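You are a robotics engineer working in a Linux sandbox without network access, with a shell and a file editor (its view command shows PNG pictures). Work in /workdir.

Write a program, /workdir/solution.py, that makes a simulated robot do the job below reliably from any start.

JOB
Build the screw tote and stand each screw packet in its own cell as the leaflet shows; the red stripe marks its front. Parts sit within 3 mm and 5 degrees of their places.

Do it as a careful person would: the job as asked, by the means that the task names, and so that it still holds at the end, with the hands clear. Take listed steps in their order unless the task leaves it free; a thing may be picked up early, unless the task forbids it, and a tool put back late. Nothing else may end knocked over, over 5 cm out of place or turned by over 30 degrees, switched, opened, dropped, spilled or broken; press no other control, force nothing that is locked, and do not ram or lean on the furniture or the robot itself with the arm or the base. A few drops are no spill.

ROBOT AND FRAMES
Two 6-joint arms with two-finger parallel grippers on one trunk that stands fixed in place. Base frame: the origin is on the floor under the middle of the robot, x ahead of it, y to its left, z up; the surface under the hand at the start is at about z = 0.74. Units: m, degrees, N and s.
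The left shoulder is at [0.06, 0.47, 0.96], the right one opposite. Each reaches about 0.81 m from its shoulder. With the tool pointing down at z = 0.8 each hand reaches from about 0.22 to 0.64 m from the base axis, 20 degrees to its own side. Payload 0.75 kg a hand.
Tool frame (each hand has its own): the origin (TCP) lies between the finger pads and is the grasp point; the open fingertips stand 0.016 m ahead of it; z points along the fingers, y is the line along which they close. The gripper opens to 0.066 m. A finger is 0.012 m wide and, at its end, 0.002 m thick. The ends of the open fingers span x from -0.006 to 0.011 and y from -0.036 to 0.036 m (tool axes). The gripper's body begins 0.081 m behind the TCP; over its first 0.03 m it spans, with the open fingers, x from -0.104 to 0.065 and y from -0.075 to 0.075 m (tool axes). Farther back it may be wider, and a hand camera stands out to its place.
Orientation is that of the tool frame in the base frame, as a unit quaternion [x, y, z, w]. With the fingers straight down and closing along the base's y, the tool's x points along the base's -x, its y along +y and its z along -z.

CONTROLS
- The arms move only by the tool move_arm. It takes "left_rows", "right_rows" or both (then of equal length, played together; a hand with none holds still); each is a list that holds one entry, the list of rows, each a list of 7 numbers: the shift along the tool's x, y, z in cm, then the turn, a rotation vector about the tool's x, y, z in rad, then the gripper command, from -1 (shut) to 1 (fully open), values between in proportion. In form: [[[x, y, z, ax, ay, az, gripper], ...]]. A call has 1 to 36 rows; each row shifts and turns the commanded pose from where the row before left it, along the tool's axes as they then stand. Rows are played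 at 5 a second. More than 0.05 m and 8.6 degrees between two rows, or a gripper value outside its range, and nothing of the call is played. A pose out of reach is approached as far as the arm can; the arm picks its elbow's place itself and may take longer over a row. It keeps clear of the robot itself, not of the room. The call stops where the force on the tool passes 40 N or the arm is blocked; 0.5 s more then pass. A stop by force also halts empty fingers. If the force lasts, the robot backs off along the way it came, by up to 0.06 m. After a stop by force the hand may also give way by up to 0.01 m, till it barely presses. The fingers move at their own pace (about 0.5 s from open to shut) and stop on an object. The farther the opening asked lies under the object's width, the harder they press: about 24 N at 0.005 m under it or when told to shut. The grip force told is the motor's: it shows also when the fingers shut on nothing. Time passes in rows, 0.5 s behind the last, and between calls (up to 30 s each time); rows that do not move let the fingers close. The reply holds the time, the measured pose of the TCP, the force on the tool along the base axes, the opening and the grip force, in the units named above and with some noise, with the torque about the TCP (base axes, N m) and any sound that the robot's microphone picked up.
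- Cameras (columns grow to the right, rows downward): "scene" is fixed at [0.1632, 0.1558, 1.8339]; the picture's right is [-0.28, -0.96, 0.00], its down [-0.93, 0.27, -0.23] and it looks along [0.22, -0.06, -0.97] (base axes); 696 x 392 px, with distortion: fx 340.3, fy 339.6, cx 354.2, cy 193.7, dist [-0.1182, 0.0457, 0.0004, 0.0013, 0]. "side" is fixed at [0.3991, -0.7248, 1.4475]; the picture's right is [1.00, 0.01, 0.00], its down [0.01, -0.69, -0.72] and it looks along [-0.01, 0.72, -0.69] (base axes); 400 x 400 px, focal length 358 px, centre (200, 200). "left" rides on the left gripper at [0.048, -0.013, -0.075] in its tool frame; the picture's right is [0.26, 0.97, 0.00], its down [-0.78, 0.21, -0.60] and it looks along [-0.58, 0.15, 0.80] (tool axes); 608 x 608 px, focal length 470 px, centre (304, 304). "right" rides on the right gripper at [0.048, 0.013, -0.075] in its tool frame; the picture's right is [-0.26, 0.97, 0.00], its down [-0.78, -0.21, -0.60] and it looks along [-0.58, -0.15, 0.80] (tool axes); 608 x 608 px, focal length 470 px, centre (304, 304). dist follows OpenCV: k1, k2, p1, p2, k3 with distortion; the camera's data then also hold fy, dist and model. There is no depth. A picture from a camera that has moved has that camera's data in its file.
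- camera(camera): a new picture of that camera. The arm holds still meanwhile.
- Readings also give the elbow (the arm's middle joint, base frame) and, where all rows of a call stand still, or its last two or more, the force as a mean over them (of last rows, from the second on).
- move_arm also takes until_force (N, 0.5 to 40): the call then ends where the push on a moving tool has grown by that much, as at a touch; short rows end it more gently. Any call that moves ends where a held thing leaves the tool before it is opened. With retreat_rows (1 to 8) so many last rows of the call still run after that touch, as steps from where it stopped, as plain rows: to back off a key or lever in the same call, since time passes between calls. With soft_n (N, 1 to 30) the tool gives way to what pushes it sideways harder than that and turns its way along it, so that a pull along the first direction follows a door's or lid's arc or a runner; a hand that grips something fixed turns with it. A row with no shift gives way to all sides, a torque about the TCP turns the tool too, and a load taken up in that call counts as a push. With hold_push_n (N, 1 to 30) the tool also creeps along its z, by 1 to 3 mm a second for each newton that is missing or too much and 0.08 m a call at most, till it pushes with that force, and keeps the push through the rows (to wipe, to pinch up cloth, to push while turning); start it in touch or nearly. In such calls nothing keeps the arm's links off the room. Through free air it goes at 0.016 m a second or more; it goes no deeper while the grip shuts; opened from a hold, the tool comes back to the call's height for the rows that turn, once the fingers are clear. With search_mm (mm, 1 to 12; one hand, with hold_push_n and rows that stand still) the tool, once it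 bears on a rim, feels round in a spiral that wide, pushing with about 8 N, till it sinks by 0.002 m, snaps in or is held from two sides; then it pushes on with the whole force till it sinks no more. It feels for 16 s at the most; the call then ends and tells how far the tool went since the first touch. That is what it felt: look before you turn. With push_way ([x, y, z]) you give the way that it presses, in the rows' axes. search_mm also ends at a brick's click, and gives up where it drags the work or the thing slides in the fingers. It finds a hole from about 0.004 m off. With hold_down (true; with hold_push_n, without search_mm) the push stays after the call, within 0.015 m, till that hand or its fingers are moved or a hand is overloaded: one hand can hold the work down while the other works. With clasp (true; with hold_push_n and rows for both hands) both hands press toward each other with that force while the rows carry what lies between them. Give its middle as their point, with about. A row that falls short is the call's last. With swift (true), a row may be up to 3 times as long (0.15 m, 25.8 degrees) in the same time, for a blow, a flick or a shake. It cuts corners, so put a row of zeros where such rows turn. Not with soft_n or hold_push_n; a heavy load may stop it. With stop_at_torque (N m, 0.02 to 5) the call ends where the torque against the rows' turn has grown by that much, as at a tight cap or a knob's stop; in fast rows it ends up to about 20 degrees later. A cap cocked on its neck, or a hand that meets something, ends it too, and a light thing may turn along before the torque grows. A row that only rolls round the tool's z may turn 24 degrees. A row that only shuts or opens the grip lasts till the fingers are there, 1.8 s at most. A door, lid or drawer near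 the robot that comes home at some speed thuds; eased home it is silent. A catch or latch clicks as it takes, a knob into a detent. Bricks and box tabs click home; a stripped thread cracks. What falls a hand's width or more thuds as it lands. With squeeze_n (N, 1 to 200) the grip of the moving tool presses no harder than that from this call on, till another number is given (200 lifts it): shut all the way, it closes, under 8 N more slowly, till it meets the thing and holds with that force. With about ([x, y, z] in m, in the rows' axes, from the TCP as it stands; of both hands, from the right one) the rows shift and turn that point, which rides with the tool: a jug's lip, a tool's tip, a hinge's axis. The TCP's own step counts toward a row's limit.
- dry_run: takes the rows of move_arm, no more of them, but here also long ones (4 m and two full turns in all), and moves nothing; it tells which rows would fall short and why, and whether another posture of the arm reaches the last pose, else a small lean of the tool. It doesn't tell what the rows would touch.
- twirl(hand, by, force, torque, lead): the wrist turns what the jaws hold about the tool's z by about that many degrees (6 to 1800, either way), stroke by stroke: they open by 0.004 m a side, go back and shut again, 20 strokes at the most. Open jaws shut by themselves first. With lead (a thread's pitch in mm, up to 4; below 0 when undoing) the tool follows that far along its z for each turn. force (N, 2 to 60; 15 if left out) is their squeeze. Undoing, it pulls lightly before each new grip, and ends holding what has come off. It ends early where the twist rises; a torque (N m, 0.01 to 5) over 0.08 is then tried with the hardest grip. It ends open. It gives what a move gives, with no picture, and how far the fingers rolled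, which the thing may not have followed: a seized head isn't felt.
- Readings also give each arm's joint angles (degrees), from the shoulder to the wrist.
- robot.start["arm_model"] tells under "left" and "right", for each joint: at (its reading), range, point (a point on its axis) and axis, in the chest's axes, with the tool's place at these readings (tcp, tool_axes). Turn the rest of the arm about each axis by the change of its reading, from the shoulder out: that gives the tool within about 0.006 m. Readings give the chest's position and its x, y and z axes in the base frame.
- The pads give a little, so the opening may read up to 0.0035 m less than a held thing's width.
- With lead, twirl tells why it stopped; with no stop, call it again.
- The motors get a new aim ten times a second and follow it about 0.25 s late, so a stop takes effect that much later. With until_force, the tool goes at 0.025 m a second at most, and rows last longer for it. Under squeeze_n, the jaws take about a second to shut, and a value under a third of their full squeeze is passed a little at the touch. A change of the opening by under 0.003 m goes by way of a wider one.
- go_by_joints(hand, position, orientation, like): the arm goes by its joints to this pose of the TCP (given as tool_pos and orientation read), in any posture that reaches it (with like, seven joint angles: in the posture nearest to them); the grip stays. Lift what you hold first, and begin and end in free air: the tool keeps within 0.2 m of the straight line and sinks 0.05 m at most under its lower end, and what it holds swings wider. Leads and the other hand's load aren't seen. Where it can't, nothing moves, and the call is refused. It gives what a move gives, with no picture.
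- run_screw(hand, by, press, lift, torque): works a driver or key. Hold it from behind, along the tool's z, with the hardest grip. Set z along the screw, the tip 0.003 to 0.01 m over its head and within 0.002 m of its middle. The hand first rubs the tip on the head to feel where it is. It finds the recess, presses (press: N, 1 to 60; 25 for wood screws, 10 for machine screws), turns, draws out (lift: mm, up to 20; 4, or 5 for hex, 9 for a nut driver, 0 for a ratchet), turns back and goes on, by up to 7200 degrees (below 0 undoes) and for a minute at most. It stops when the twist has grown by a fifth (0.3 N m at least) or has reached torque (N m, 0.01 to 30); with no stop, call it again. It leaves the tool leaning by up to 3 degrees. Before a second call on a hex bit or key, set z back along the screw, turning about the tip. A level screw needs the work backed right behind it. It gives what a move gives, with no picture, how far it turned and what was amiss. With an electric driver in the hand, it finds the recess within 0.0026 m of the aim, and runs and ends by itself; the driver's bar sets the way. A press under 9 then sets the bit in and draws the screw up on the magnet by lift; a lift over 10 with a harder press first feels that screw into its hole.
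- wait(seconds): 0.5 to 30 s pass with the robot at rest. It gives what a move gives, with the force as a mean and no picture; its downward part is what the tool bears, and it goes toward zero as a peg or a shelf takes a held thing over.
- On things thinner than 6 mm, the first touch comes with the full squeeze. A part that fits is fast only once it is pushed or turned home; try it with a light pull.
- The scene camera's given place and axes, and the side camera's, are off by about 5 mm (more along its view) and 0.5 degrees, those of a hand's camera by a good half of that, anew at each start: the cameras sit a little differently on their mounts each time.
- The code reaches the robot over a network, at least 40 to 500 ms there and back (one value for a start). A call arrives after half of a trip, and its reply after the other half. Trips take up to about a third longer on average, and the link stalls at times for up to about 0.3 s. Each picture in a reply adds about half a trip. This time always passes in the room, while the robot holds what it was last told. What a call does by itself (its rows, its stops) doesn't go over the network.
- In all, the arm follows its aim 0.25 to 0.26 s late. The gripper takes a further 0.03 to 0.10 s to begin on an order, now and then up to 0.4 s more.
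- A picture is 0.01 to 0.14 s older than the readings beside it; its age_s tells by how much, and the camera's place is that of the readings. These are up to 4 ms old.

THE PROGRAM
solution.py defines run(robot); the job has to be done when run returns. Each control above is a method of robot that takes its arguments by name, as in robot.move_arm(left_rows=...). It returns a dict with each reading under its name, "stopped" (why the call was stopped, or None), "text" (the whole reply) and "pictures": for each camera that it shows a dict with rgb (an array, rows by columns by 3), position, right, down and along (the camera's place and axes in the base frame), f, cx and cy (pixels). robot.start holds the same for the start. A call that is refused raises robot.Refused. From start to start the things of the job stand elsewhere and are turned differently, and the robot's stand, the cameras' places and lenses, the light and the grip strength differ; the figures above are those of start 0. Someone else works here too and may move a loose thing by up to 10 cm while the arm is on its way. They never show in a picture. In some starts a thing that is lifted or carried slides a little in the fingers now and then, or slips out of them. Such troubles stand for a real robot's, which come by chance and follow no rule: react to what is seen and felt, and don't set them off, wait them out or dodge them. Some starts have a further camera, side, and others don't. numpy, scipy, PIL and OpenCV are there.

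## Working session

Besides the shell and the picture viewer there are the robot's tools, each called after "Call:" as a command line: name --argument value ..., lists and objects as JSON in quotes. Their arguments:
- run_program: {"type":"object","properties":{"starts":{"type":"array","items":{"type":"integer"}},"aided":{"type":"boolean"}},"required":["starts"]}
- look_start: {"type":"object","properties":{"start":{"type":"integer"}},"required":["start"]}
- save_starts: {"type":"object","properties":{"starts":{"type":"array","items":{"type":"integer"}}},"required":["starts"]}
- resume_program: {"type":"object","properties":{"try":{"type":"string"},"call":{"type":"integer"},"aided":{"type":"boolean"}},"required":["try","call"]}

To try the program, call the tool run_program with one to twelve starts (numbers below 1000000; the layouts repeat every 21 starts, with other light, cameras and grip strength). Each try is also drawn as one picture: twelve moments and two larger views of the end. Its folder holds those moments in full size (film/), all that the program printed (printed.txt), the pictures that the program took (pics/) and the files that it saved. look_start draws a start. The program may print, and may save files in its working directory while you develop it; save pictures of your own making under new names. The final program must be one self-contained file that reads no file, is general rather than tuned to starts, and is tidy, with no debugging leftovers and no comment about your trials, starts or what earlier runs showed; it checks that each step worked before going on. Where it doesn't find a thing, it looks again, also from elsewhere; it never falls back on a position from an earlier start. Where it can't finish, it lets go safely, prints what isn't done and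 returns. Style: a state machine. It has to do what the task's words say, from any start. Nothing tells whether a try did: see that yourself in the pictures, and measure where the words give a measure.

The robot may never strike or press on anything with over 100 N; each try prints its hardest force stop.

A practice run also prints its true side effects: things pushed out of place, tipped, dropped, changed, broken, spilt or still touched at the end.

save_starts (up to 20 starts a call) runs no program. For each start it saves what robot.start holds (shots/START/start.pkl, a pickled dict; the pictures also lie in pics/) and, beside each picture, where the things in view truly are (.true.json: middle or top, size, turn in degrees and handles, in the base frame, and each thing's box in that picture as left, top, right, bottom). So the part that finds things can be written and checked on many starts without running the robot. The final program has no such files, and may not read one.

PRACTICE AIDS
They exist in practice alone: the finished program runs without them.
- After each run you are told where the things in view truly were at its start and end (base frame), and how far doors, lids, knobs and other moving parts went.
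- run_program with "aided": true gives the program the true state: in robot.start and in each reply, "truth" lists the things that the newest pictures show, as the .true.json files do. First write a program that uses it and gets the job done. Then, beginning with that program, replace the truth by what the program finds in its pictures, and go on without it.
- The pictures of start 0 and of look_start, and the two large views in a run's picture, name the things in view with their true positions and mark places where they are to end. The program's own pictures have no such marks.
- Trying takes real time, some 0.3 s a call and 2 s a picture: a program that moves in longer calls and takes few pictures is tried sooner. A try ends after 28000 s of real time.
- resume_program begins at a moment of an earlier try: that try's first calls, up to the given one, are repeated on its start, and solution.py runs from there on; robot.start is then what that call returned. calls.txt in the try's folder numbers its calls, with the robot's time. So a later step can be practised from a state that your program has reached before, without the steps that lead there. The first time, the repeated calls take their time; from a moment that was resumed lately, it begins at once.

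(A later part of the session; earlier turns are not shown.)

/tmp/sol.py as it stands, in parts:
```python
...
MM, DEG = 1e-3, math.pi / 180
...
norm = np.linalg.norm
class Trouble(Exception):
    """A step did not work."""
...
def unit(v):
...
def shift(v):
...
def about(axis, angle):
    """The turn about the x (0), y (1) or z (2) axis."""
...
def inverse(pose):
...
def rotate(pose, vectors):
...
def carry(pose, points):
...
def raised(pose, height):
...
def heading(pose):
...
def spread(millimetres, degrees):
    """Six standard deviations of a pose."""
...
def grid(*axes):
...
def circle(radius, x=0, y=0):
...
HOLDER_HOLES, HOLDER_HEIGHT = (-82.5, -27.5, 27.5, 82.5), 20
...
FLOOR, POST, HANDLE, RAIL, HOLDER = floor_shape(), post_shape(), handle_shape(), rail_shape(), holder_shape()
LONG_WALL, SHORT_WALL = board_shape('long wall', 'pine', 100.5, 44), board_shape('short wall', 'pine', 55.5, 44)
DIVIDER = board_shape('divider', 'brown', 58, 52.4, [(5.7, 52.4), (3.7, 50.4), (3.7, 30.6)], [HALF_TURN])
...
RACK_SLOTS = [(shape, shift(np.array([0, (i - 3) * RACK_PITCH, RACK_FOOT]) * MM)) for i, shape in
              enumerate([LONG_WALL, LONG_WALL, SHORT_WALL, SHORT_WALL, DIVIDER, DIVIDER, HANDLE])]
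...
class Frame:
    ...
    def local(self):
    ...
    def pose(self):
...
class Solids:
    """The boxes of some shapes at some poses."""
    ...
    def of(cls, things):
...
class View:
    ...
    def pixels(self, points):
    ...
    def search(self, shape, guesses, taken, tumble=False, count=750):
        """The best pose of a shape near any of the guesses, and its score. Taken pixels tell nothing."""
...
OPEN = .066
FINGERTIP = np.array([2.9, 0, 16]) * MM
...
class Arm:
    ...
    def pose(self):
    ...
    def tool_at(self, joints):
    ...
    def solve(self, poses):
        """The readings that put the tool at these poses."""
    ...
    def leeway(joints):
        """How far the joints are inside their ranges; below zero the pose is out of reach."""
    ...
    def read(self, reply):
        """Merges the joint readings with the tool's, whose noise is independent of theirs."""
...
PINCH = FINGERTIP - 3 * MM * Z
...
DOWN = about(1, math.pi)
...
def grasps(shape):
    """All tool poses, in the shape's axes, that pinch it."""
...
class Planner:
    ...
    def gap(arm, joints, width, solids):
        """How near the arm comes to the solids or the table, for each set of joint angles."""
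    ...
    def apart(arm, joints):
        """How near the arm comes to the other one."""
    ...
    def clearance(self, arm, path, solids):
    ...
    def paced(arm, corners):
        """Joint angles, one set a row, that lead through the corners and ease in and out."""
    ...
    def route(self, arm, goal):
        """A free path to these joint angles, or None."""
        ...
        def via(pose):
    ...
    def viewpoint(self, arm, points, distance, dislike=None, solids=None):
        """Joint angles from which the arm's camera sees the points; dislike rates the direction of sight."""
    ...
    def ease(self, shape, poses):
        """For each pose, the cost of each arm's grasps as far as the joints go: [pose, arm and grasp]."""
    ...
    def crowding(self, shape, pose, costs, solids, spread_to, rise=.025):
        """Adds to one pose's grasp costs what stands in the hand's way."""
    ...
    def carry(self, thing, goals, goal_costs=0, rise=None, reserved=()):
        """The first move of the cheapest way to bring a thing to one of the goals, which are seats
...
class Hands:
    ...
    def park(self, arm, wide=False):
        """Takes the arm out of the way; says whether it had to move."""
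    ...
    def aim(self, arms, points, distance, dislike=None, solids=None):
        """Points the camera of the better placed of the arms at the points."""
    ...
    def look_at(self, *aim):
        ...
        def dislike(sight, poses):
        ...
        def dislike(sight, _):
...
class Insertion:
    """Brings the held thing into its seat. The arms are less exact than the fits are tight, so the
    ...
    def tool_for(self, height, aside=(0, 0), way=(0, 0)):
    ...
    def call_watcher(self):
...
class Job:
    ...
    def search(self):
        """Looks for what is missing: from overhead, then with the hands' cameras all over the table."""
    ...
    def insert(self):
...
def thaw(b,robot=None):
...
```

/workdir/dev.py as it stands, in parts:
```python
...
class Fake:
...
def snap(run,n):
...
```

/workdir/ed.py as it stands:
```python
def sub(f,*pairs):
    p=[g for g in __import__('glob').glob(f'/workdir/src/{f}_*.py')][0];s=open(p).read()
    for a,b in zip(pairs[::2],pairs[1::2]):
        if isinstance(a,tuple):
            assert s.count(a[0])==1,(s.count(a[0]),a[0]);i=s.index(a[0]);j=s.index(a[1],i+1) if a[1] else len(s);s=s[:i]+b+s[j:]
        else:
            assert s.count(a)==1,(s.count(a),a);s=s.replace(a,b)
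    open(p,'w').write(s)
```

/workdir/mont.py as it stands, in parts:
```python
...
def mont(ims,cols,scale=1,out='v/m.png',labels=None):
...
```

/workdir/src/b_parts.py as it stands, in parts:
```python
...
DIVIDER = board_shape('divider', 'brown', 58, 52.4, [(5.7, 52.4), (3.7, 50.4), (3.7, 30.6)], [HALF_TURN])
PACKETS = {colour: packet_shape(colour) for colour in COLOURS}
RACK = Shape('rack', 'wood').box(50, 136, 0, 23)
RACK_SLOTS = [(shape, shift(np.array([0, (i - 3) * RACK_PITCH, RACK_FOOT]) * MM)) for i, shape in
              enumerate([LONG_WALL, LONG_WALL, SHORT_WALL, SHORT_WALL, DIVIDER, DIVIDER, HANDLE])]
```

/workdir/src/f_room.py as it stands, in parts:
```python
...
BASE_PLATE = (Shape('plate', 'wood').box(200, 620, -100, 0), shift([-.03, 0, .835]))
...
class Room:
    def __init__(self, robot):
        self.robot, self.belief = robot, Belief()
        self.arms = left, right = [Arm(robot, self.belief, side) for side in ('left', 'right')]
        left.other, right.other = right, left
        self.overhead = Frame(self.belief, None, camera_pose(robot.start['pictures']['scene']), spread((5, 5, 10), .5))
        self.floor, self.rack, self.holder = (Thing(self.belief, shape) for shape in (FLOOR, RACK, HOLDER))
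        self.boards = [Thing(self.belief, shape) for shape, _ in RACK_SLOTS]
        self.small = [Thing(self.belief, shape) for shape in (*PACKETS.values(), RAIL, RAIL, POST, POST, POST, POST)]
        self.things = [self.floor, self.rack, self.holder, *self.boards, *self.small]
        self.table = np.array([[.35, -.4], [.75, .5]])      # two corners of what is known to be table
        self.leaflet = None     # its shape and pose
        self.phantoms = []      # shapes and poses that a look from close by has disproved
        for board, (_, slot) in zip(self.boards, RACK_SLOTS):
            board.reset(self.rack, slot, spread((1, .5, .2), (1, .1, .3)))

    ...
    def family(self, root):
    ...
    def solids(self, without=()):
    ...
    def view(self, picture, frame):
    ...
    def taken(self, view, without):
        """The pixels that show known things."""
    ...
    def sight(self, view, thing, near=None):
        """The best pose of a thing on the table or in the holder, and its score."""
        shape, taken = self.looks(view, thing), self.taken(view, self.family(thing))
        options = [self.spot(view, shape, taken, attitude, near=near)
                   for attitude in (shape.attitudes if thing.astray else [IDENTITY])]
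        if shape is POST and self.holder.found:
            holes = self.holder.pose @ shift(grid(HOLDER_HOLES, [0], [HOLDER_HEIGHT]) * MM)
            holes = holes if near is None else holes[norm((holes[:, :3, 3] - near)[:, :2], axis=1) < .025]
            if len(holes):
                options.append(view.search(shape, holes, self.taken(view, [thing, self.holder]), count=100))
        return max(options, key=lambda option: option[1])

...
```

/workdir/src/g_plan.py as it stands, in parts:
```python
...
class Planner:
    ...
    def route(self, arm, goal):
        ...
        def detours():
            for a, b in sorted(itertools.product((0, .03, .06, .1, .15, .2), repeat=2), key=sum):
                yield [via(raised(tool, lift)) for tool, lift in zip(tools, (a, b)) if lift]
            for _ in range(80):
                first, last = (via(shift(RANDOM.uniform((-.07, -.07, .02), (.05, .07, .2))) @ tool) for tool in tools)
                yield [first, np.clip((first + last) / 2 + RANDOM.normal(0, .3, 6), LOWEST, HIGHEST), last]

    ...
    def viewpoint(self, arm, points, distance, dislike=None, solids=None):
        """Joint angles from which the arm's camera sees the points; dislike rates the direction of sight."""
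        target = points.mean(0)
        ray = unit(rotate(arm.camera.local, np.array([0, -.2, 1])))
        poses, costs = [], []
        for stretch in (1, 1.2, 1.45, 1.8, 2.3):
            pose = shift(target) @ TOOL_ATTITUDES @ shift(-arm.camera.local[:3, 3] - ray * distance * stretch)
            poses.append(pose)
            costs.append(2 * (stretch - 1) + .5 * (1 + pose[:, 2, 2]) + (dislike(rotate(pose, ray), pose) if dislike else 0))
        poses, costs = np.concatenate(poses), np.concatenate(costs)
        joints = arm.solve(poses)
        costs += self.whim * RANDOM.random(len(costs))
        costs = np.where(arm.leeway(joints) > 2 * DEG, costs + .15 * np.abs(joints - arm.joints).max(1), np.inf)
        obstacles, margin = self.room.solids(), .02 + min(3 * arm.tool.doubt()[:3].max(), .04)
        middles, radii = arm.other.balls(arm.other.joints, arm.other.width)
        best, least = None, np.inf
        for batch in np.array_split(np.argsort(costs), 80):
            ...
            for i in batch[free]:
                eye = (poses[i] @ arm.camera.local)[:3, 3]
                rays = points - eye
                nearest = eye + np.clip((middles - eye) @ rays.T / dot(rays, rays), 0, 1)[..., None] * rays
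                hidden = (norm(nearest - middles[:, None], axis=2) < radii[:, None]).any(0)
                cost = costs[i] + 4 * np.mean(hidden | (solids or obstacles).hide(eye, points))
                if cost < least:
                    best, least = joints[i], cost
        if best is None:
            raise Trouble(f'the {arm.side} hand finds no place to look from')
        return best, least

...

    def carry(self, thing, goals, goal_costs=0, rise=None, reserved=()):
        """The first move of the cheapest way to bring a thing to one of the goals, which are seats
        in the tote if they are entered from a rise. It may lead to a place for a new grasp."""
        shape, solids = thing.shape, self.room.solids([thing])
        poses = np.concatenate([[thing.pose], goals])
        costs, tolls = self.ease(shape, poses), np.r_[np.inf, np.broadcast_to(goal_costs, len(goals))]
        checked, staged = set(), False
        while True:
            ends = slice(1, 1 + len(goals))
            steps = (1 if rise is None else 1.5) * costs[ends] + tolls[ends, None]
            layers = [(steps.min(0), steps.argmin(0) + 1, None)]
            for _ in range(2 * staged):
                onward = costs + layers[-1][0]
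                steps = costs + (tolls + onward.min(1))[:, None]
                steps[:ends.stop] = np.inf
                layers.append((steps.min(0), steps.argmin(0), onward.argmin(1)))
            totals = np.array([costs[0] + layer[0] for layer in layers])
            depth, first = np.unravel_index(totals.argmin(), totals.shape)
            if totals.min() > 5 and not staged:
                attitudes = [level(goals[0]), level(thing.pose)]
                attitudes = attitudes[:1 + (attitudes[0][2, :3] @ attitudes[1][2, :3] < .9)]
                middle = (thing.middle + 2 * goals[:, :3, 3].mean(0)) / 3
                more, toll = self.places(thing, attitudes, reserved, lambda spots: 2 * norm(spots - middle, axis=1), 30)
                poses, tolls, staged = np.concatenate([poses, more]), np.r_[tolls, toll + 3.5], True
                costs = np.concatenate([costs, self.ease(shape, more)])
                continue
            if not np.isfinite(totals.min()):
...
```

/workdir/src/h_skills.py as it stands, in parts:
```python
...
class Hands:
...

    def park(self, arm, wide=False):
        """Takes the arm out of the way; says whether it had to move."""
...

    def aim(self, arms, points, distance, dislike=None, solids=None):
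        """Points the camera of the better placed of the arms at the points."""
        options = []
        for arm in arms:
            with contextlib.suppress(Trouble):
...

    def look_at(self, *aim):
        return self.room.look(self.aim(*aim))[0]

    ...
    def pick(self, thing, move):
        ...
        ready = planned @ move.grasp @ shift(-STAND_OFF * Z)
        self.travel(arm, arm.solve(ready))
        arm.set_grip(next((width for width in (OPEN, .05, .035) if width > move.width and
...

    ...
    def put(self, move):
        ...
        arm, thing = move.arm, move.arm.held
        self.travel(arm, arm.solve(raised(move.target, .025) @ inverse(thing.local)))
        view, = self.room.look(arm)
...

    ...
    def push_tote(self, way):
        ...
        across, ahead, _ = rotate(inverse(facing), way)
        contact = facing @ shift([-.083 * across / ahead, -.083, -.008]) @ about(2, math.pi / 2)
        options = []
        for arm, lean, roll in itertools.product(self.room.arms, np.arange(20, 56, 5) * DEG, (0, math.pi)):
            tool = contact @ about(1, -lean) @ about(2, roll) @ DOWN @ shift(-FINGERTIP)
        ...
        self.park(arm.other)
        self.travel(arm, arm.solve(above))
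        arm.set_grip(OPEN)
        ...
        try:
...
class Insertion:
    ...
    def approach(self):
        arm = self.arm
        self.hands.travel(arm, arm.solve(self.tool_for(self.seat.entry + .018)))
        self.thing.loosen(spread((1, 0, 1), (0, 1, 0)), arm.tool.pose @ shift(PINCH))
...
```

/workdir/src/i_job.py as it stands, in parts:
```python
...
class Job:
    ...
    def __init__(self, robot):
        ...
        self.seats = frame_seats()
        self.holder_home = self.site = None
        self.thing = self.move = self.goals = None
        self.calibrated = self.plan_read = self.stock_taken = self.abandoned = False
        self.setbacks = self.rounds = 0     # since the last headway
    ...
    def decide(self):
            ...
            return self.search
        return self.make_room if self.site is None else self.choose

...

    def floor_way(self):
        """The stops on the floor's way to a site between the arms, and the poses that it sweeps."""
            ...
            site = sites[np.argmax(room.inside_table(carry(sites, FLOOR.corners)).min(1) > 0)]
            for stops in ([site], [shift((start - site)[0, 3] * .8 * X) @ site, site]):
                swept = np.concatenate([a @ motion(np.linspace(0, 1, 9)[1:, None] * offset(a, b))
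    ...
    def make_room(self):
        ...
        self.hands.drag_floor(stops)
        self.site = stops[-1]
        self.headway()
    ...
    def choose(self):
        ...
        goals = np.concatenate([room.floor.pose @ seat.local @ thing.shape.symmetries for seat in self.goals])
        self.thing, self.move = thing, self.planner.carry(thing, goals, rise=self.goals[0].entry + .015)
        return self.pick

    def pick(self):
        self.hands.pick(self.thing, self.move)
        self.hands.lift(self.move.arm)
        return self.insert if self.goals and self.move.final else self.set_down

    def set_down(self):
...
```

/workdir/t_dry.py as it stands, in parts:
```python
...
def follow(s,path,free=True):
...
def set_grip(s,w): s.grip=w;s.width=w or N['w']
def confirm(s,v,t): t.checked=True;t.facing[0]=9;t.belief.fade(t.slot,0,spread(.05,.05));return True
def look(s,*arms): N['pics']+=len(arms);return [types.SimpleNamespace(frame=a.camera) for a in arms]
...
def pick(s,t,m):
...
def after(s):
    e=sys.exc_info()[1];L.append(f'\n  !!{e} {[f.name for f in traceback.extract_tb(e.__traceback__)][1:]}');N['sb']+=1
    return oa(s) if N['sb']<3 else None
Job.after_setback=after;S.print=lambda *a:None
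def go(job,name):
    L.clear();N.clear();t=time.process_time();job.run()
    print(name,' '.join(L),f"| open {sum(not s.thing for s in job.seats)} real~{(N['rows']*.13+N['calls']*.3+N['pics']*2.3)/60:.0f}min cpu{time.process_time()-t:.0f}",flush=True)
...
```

```bash
cd /workdir && sed -i 's/t.facing\[0\]=9;t.belief.fade/t.facing[0]=9;t.attach(t.parent);t.belief.fade/' t_dry.py && sed -i "s|N\['sb'\]+=1|N['sb']+=1;open(f'/tmp/fail{N[\"name\"]}_{N[\"sb\"]}.snap','wb').write(freeze(s,s.room.robot))|; s/N.clear();/N.clear();N['name']=name;/" t_dry.py; export OMP_NUM_THREADS=1 OPENBLAS_NUM_THREADS=1; ls runs/022*/s*make_room.snap | timeout 560 xargs -P2 -n1 python3 t_dry.py
```

```text
21 posR raiR raiL holL floL15 posR posR posR15 posL divL3/0 divL2/0 lonL lonL shoL shoL30 hanL1/0 
  !!the right arm finds no free path ['insert', 'run', 'approach', 'call_watcher', 'aim', 'travel'] hanL raiR15 raiL15 purR greR 
  !!the left arm finds no free path ['insert', 'run', 'approach', 'call_watcher', 'aim', 'travel'] greR 
  !!the left arm finds no free path ['insert', 'run', 'approach', 'call_watcher', 'aim', 'travel'] | open 5 real~18min cpu36
22 posL raiR raiL yelR holL floL15 posR1/0 posR15 posL posL divL divL lonL lonL shoL shoL30 hanL1/0 raiR15 raiL15 bluR30* bluL greR redR30* redL purR yelR 
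  !!the left arm finds no free path ['insert', 'run', 'approach', 'call_watcher', 'aim', 'travel'] yelR oraR30* oraR push[160.   0.] 
  !!no hand can push the tote ['tidy', 'push', 'push_tote'] push[160.   0.] 
  !!no hand can push the tote ['tidy', 'push', 'push_tote'] | open 0 real~25min cpu40
24 raiR raiL yelR holL floL15 posL posL posL15 posL45 divL divL15 lonL lonL15 shoL 
  !!no way is found to move the short wall ['choose', 'carry'] 
  !!no way is found to move the short wall ['choose', 'carry'] 
  !!no way is found to move the short wall ['choose', 'carry'] | open 10 real~12min cpu13
26 raiL raiR holR floL15 posR posR posL60 posR30 divL divL lonL lonL shoL shoL30 hanL raiL15 raiR15 redR30* redL oraR greR15* greR purR 
  !!the left arm finds no free path ['insert', 'run', 'approach', 'call_watcher', 'aim', 'travel'] purR yelR 
  !!the left arm finds no free path ['insert', 'run', 'approach', 'call_watcher', 'aim', 'travel'] yelR 
  !!the left arm finds no free path ['insert', 'run', 'approach', 'call_watcher', 'aim', 'travel'] | open 2 real~21min cpu38
25 posL raiL raiR purR holL floL posR posR posL60 posL divL divL lonL lonL1/0 shoL shoL30 hanL raiR15 raiL15 redR45* redL oraR bluR30* bluL greR purR yelR30* yelR 
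  !!the left arm finds no free path ['insert', 'run', 'approach', 'call_watcher', 'aim', 'travel'] yelR 
  !!the left arm finds no free path ['insert', 'run', 'approach', 'call_watcher', 'aim', 'travel'] yelR 
  !!the left arm finds no free path ['insert', 'run', 'approach', 'call_watcher', 'aim', 'travel'] | open 1 real~24min cpu48
27 raiL raiR purR holL floL15 posL posR posR posL divL divL lonL lonL shoL shoL30 hanL 
  !!the right arm finds no free path ['insert', 'run', 'approach', 'call_watcher', 'aim', 'travel'] hanL raiR15 raiL15 redR30* redL greR oraR yelR purR bluR30* bluL push[160.   0.] 
  !!no hand can push the tote ['tidy', 'push', 'push_tote'] push[160.   0.] 
  !!no hand can push the tote ['tidy', 'push', 'push_tote'] | open 0 real~26min cpu37
28 posL raiR raiL holR floR15 posR posL posR15 posR30* posL divL divL30* divL lonL lonL shoL shoL15* shoR15 hanL2/0 
  !!the right arm finds no free path ['insert', 'run', 'approach', 'call_watcher', 'aim', 'travel'] hanL 
  !!the right arm finds no free path ['insert', 'run', 'approach', 'call_watcher', 'aim', 'travel'] hanL raiL15 raiR15 purR greR oraR 
  !!the left arm finds no free path ['insert', 'run', 'approach', 'call_watcher', 'aim', 'travel'] | open 4 real~19min cpu36
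29 posL raiL raiR holR15 floL30 posL posR posR posL divL divL shoL lonL shoL30 lonL hanL raiR15 raiL15 greR yelR redR15* redL30* redL oraR30* oraR bluR45* bluL purR60* purR push[170.   0.] 
  !!no hand can push the tote ['tidy', 'push', 'push_tote'] push[170.   0.] 
  !!no hand can push the tote ['tidy', 'push', 'push_tote'] push[170.   0.] 
  !!no hand can push the tote ['tidy', 'push', 'push_tote'] | open 0 real~23min cpu29
30 posL raiL holL floL30 posL posL posR45 posL15 divL divL lonL lonL shoL1/0 shoL30 hanL raiR15 raiL15 greR yelR redR45* redL purR30* purR oraR45* oraL15 bluR45* bluL push[180.   0.] 
  !!no hand can push the tote ['tidy', 'push', 'push_tote'] push[180.   0.] 
  !!no hand can push the tote ['tidy', 'push', 'push_tote'] push[180.   0.] 
  !!no hand can push the tote ['tidy', 'push', 'push_tote'] | open 0 real~23min cpu29
31 posR posL raiL raiR greR holL floL15 posL posR posL posR divL 
  !!no way is found to move the divider ['choose', 'carry'] 
  !!no way is found to move the divider ['choose', 'carry'] 
  !!no way is found to move the divider ['choose', 'carry'] | open 14 real~8min cpu9
32 posL posL posL raiL purR oraR redR holL floL posL15 posL posL15 posL30 divL divL1/0 lonL lonL shoL shoL30 hanL raiL raiL30 yelR45* yelL15 redR30* redL purR greR bluR45* bluL oraR push[ 85. -31.] 
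  !!no hand can push the tote ['tidy', 'push', 'push_tote'] push[ 85. -31.] 
  !!no hand can push the tote ['tidy', 'push', 'push_tote'] push[ 85. -31.] 
  !!no hand can push the tote ['tidy', 'push', 'push_tote'] | open 0 real~24min cpu35
```

```bash
cd /workdir && cat > t.py <<'E'
from dev import *
job=thaw(open('/tmp/fail27_2.snap','rb').read(),Fake(None));room=job.room;pl=job.planner;floor=room.floor;so=room.solids();way=np.array([.16,0,0])
contact = floor.pose @ shift([0, -.083, -.008]) @ about(2, math.pi / 2)
for arm, lean, roll in itertools.product(room.arms[:1], np.arange(20, 56, 10) * DEG, (0, math.pi)):
    tool = contact @ about(1, -lean) @ about(2, roll) @ DOWN @ shift(-FINGERTIP)
    poses = shift([-.012 * unit(way) + .03 * Z, -.012 * unit(way), way, way + .03 * unit(way)]) @ tool
    j=arm.solve(poses);print(round(lean/DEG),round(roll),pl.gap(arm,j[:2],OPEN,so)*1000,arm.leeway(j)/DEG,j[1]/DEG)
job=thaw(open('/tmp/fail31_1.snap','rb').read(),Fake(None));room=job.room;pl=job.planner
t=[b for b in room.boards if b.shape is DIVIDER and not b.seat][0];so=room.solids([t]);h=grasps(DIVIDER);print(t.middle,room.floor.middle,job.goals[0].local[:3,3])
def show(c): print([(int(i//len(h.poses)),*(carry(h.poses[i%len(h.poses)],PINCH)*1000).round().astype(int)[[0,2]].tolist(),round(math.degrees(math.asin(h.poses[i%len(h.poses)][0,2]))),round(float(c[i]),1)) for i in np.argsort(c)[:12] if np.isfinite(c[i])])
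c=pl.ease(DIVIDER,t.pose[None])[0];show(pl.crowding(DIVIDER,t.pose,c,so,opening))
p=room.floor.pose@job.goals[0].local;c=pl.ease(DIVIDER,p[None])[0];c[len(h.poses):]=np.inf;show(pl.crowding(DIVIDER,p,c,so,release))
for n in ('21_1','21_2'):
    job=thaw(open(f'/tmp/fail{n}.snap','rb').read(),Fake(None));room=job.room;pl=job.planner
    def travel(s,arm,j):
        so=room.solids();print(arm.side,arm.tool.pose[:3,3],arm.joints/DEG,'->',arm.tool_at(j)[:3,3],j/DEG,pl.clearance(arm,np.array([arm.joints,j]),so),pl.apart(arm,j));print(pl.clearance(arm,pl.paced(arm,[arm.joints,j]),so)[::2]*1000)
    Hands.travel=travel;Insertion(job.hands,job.move,job.goals[0]).call_watcher()
E
python3 t.py
```

```text
20 0 [  1.06 -28.94] [27.43 23.88 13.46 10.2 ] [-78.86  41.12  88.57  26.82  48.78 -97.94]
20 3 [  0.93 -24.05] [27.3  23.73 13.71 10.56] [-79.56  41.27  88.76  26.89  48.85  81.25]
30 0 [-14.22 -44.22] [26.5  22.77 14.74 12.14] [ -82.98   42.23   90.11   40.35   50.39 -111.53]
30 3 [-18.13 -48.13] [26.17 22.4  14.72 12.2 ] [-83.63  42.6   90.12  40.33  50.54  67.72]
40 0 [-31.42 -61.42] [24.34 20.39 14.37 12.26] [ -86.79   44.61   90.54   52.09   54.65 -123.39]
40 3 [-44.31 -74.31] [23.81 19.84 14.1  12.05] [-87.37  45.16  90.38  51.97  54.85  55.98]
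50 0 [-50.05 -65.95] [21.04 16.88 12.49 10.75] [ -90.13   48.12   89.87   61.52   60.83 -132.77]
50 3 [-71.79 -66.35] [20.35 16.15 11.98 10.3 ] [-90.61  48.85  89.52  61.31  61.03  46.73]
[0.61 0.42 0.77] [0.34 0.01 0.75] [ 0.03  0.   -0.01]
[]
[(0, -13, 39, 0, 0.1), (0, -13, 39, 0, 0.1), (0, 13, 39, 0, 0.2), (0, -13, 39, 15, 0.2), (0, -13, 39, 15, 0.2), (0, 13, 39, 15, 0.2), (0, 13, 39, 15, 0.2), (0, 13, 39, 0, 0.2), (0, -28, 39, 0, 0.4), (0, -28, 39, 0, 0.4), (0, 28, 39, 15, 0.5), (0, -28, 39, 15, 0.5)]
right [ 0.34 -0.2   0.9 ] [  31.08    4.64  122.06   38.48   42.42 -129.57] -> [0.19 0.07 0.9 ] [  95.29   48.31   63.19  -60.19   82.23 -158.15] [0.04 0.03] 0.05293101266829922
[ 38.58  33.85  13.48  -6.57 -43.71 -71.62 -55.54 -48.67 -53.2  -39.72 -19.2   18.85]
left [0.46 0.05 0.91] [-29.08  54.41  61.29 -73.72  83.22 -98.89] -> [ 0.15 -0.02  0.91] [ -96.34   23.29   98.59   57.18   49.3  -133.86] [0.05 0.03] 0.054271892155589745
[ 48.86  40.48  -2.05 -12.01 -52.42 -52.26 -62.9  -48.23 -47.76 -31.88  -7.69  22.23]
```

```bash
cd /workdir && cat > t.py <<'E'
from dev import *
job=thaw(open('/tmp/fail31_1.snap','rb').read(),Fake(None));room=job.room;pl=job.planner
t=[b for b in room.boards if b.shape is DIVIDER and not b.seat][0];so=room.solids([t]);h=grasps(DIVIDER);arm=room.arms[0]
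c=pl.ease(DIVIDER,t.pose[None])[0]
print(room.leaflet[1][:3,3],heading(room.leaflet[1])/DEG)
for i in np.argsort(c)[:3]:
    j=arm.solve(t.pose@h.poses[i]);print(pl.gap(arm,j,.017,so),pl.gap(arm,j,.017,Solids([room.leaflet])),pl.gap(arm,j,.017,Solids.of(room.boards[-1:])))
ims=[]
def ov(run,n):
    room,v=snap(run,n);im=np.clip(v.image[...,::-1].clip(0)**.6*255,0,255).astype(np.uint8).copy()
    for sh,po in [BASE_PLATE,room.leaflet]:
        for b in carry(po,sh.corners).reshape(-1,8,3):
            for i,j in ((1,3),(5,7),(1,5),(3,7),(4,6),(0,4),(0,1),(4,5)):
                P=np.linspace(b[i],b[j],80);P=P[carry(inverse(v.frame.pose),P)[:,2]>.03]
                for u in v.pixels(P): cv2.circle(im,u.astype(int),1,(0,255,0),-1)
    ims.append(im[:,:608] if im.shape[1]==608 else cv2.resize(im[:250,150:454],None,fx=2,fy=2))
ov('021',431);ov('021',433);ov('022_start31',6)
mont(ims,3,.7)
E
python3 t.py
```

```text
[0.7  0.15 0.74] -94.02532446470573
-0.009106577560425006 0.04297706262032366 -0.009106577560425006
-0.008886170051229833 0.04295372216558948 -0.008886170051229833
-0.00905355660957054 0.042976942405272854 -0.00905355660957054Traceback (most recent call last):
  File "/workdir/t.py", line 17, in <module>
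    ov('021',431);ov('021',433);ov('022_start31',6)
                                ~~^^^^^^^^^^^^^^^^^
  File "/workdir/t.py", line 11, in ov
    for sh,po in [BASE_PLATE,room.leaflet]:
        ^^^^^
TypeError: cannot unpack non-iterable NoneType object
```

View /workdir/v/m.png

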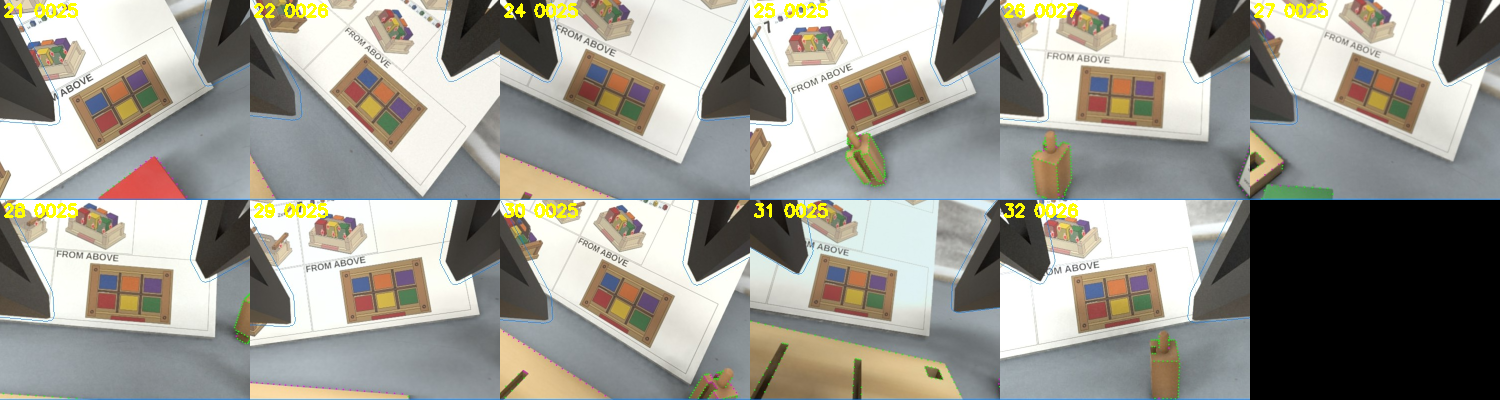

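```bash
cd /workdir && sed -i "s/\[BASE_PLATE,room.leaflet\]/[BASE_PLATE]/; s/^ims=\[\]/ims=[];print([b.middle*1000 for b in room.boards],heading(room.rack.pose)\/DEG);m,r=arm.balls(j,.017);d=so.distance(m)-r;print(d.argmin(),len(d),m[d.argmin()],j\/DEG)/" t.py; python3 t.py
```

```text
[0.7  0.15 0.74] -94.02532446470573
-0.009106577560425006 0.04297706262032366 -0.009106577560425006
-0.008886170051229833 0.04295372216558948 -0.008886170051229833
-0.00905355660957054 0.042976942405272854 -0.00905355660957054
[array([410.36, 441.56, 770.1 ]), array([449.87, 436.71, 770.05]), array([489.58, 431.78, 770.06]), array([529.25, 427.23, 770.07]), array([340.02,  42.93, 774.2 ]), array([611.38, 416.4 , 773.82]), array([648.54, 414.25, 805.72])] -96.6496844105499
38 113 [0.64 0.39 0.86] [ -7.93  57.11  47.44   4.26  83.44 -89.17]
```

View /workdir/v/m.png

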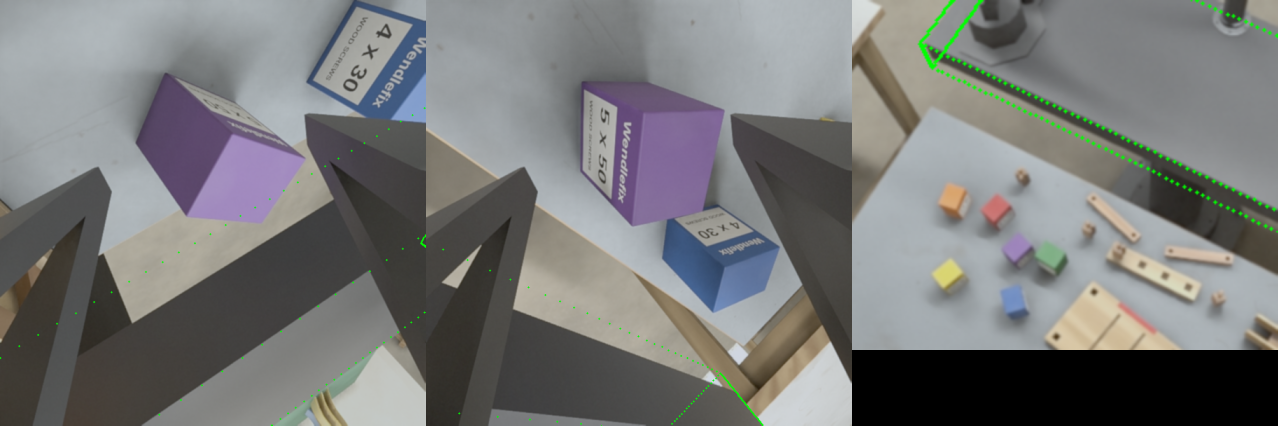

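```bash
cd /workdir && cat > /tmp/e.py <<'E'
import sys;sys.path.insert(0,'/workdir')
from ed import sub
sub('f',"spread((1, .5, .2), (1, .1, .3))","spread((.5, .15, .1), .12)",
("        if shape is POST and self.holder.found:","        return max(options"),
"""        for host, places in ((self.holder, HOLDER_SLOTS), (self.rack, RACK_SLOTS)):
            poses = [host.pose @ local for kind, local in places if kind is shape and host.found]
            poses = [pose for pose in poses if near is None or norm((pose[:3, 3] - near)[:2]) < .6 * shape.size]
            if poses:
                options.append(view.search(shape, np.array(poses), self.taken(view, [thing, host]), count=200))
""","on the table or in the holder,","on the table, in the holder or in the rack,")
sub('b',"RACK_SLOTS = ","HOLDER_SLOTS = [(POST, pose) for pose in shift(grid(HOLDER_HOLES, [0], [HOLDER_HEIGHT]) * MM)]\nRACK_SLOTS = ")
sub('g',"            for _ in range(80):\n","""            for back, lift in itertools.product((.08, .15, .25), (.02, .08)):
                yield [via(shift(back * unit((arm.shoulder - tool[:3, 3]) * [1, 1, 0]) + lift * Z) @ tool) for tool in tools]
            for _ in range(80):
""",
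"rise=None, reserved=()):","rise=None, reserved=(), direct=False):",
"if totals.min() > 5 and not staged:","if totals.min() > 5 and not (staged or direct):",
"It may lead to a place for a new grasp.","Unless direct, it may lead to a place for a new grasp.")
sub('h',("        options = []\n        for arm in arms:","    def look_at("),
"""        barred = []

        def rate(sight, poses):
            near = sum(np.exp(-norm(poses[:, :3, 3] - place, axis=1) / .08) for place in barred)
            return dislike(sight, poses) + 8 * near

        for _ in range(4):
            options = [(*self.planner.viewpoint(arm, points, distance, rate, solids), arm) for arm in arms]
            joints, _, arm = min(options, key=lambda option: option[1])
            if joints is None:
                break
            if self.reach(arm, joints):
                arm.set_grip(OPEN)
                return arm
            barred.append(arm.tool_at(joints)[:3, 3])
        raise Trouble('no hand finds a place to look from')

""","def aim(self, arms, points, distance, dislike=None,","def aim(self, arms, points, distance, dislike,",
("    def travel(","    def park("),
'''    def reach(self, arm, joints):
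        """Takes the arm to these joint angles if there is a free path."""
        path = self.planner.route(arm, joints) if self.planner.apart(arm, joints) > .045 else None
        if path is None and not arm.other.held and self.park(arm.other):
            path = self.planner.route(arm, joints)
        if path is not None:
            arm.follow(path, free=False)
        return path is not None

    def travel(self, arm, pose):
        if not self.reach(arm, arm.solve(pose)):
            raise Trouble(f'the {arm.side} arm finds no free path')

''',
"self.travel(arm, arm.solve(ready))","self.travel(arm, ready)",
"self.travel(arm, arm.solve(raised(move.target, .025) @ inverse(thing.local)))","self.travel(arm, raised(move.target, .025) @ inverse(thing.local))",
"self.travel(arm, arm.solve(above))","self.travel(arm, above)",
"self.hands.travel(arm, arm.solve(self.tool_for(self.seat.entry + .018)))","self.hands.travel(arm, self.tool_for(self.seat.entry + .018))",
"np.arange(20, 56, 5) * DEG","np.arange(-10, 56, 5) * DEG",
"-.083 * across / ahead, -.083, -.008","-.085 * across / ahead, -.085, -.01")
sub('g',"distance, dislike=None, solids=None):","distance, dislike, solids):",
"(dislike(rotate(pose, ray), pose) if dislike else 0)","dislike(rotate(pose, ray), pose)",
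"""        if best is None:
            raise Trouble(f'the {arm.side} hand finds no place to look from')
""","","Joint angles from which the arm's camera sees the points; dislike","Joint angles from which the arm's camera sees the points, and their cost; dislike")
sub('i',("    def floor_way(","            for stops in"),
'''    def awkwardness(self, site):
        """How hard it is for the arms to fill the seats of a floor at this site."""
        total = 0
        for seat in self.seats:
            shape, board = seat.shape, seat.shape in BOARDS
            twins = [site @ twin.local for twin in self.seats if twin.shape is shape and twin is not seat and board]
            sources = twins + [thing.pose for thing in self.room.things if thing.shape is shape]
            costs = self.planner.ease(shape, np.array(sources))
            costs[:len(twins)] += 3
            costs += self.planner.ease(shape, site @ seat.local @ shape.symmetries).min(0)
            total += min(costs.min(), 20 if board else 4)
        return total

    def floor_way(self):
        """The stops on the floor's way to a site between the arms, and the poses that it sweeps."""
        room, start = self.room, self.room.floor.pose
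        rack = Solids.of(room.family(room.rack))
        if self.sites is None:
            places = grid([max(.32, room.table[0, 0] + .082)], np.arange(-.12, .061, .01), [start[2, 3]])
            self.sites = sorted(shift(places) @ about(2, math.copysign(math.pi / 2, heading(start))),
                                key=lambda site: self.awkwardness(site) + 40 * abs(site[1, 3]))
        for site in self.sites:
''',
"self.holder_home = self.site = None","self.holder_home = self.sites = None",
"self.stock_taken = self.abandoned","self.stock_taken = self.floor_near = self.abandoned",
"self.make_room if self.site is None else self.choose","self.choose if self.floor_near else self.make_room",
"self.site = stops[-1]","self.floor_near = True",
"""        self.thing, self.move = thing, self.planner.carry(thing, goals, rise=self.goals[0].entry + .015)
        return self.pick
""","""        options = [(thing, False)]
        if thing.shape in BOARDS:       # rather than stand a board on its edge, pass one on from the seat beside
            options[:0] = [(board, True) for board in [thing] + [b for b in room.boards if b.seat and b.shape is thing.shape]]
        for self.thing, direct in options:
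            with contextlib.suppress(Trouble):
                self.move = self.planner.carry(self.thing, goals, rise=self.goals[0].entry + .015, direct=direct)
                return self.pick
        raise Trouble(f'no way is found to seat the {thing.name}')
""",
"""        self.hands.pick(self.thing, self.move)
""","""        self.hands.pick(self.thing, self.move)
        if self.thing.seat:
            self.thing.seat.thing = self.thing.seat = None
""")
sub('b',"PACKETS = {","BOARDS = (LONG_WALL, SHORT_WALL, DIVIDER, HANDLE)\nPACKETS = {")
E
python3 /tmp/e.py; echo "Job.sites=None;Job.floor_near=False" >> src/x_draw.py
sed -i 's/^def go(job,name):/def go(job,name):\n    [b.reset(job.room.rack,s[1],spread(.1,.1)) for b,s in zip(job.room.boards,RACK_SLOTS) if b.parent is job.room.rack]/' t_dry.py
export OMP_NUM_THREADS=1 OPENBLAS_NUM_THREADS=1; ls runs/022*/s*make_room.snap | timeout 560 xargs -P2 -n1 python3 t_dry.py
```

```text
21 posR raiR raiL holL floL15 posR posR posR15 posL divL divL lonL lonL shoL shoL15 hanL raiR15 raiL15 purR greR redR30* redL yelR oraR bluR45* bluL push[160.   0.] holL | open 0 real~25min cpu32
22 posL raiR raiL yelR holL floL15 posR1/0 posR15 posL posL divL divL lonL lonL shoL shoL15 hanL raiR15 raiL15 bluR30* bluL greR redR45* redL purR yelR oraR30* oraR push[160.   0.] holL | open 0 real~26min cpu36
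24 raiR raiL holL floL15 posL posL posL15 posL30 divL divL lonL lonL shoL shoL15 
  !!no way is found to seat the handle ['choose'] 
  !!no way is found to seat the handle ['choose'] 
  !!no way is found to seat the handle ['choose'] | open 9 real~13min cpu12
25 posL raiL raiR purR holL floL posR posL60 posR posL divL divL lonL lonL shoL shoL15 hanL raiR15 raiL15 purR redR30* redL oraR bluR30* bluL greR yelR30* yelR push[150.   0.] holL | open 0 real~25min cpu32
26 raiL raiR holR floL15 posR posR posL60 posR30 divL divL lonL lonL shoL shoL15 hanL raiL15 raiR15 redR45* redL oraR greR15* greR purR yelR bluR30* bluL push[160.   0.] holR | open 0 real~23min cpu33
27 raiL raiR purR holL floL15 posL posR posR posL divL divL lonL lonL shoL shoL30 hanL raiR15 raiL15 redR45* redL greR oraR yelR bluR30* bluL purR push[160.   0.] holL | open 0 real~26min cpu35
28 posL raiR raiL holR floR15 posR posL posR15 posR30* posL15 divL divL lonL lonL shoL shoR15 shoL hanL15 raiL15 raiR15 purR greR oraR redR bluR30* bluL yelR push[150.   0.] holR | open 0 real~24min cpu34
29 posL raiL raiR holR15 floL30 posL posR posR posL divL divL shoL lonL shoL30 lonL hanL raiR15 raiL15 greR yelR redR15* redL30* redL oraR30* oraR bluR45* bluL purR60* purR push[180.   0.] 
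  !!no hand can push the tote ['tidy', 'push', 'push_tote'] push[180.   0.] 
  !!no hand can push the tote ['tidy', 'push', 'push_tote'] push[180.   0.] 
  !!no hand can push the tote ['tidy', 'push', 'push_tote'] | open 0 real~22min cpu28
30 posL raiL holL floL30 posL posL posR45 posL15 divL divL lonL lonL shoL shoL30 hanL raiR15 raiL15 greR yelR redR45* redL purR30* purR 
  !!no way is found to seat the orange packet ['choose'] 
  !!no way is found to seat the orange packet ['choose'] 
  !!no way is found to seat the orange packet ['choose'] | open 2 real~19min cpu22
31 posR posL raiL raiR greR holL floL15 posL posR posL posR divL divL lonL lonL shoL shoL15 
  !!no way is found to seat the handle ['choose'] 
  !!no way is found to seat the handle ['choose'] 
  !!no way is found to seat the handle ['choose'] | open 9 real~13min cpu13
32 posL posL posL raiL purR oraR redR holL30 floL posL15 posL posL posL15 divL divL lonL lonL shoL shoL15 hanL raiL raiL15 yelR45* yelR15 purR greR oraR15* oraL15 bluR45* bluL redR45* redL push[160.   0.] holL30 | open 0 real~25min cpu34
```

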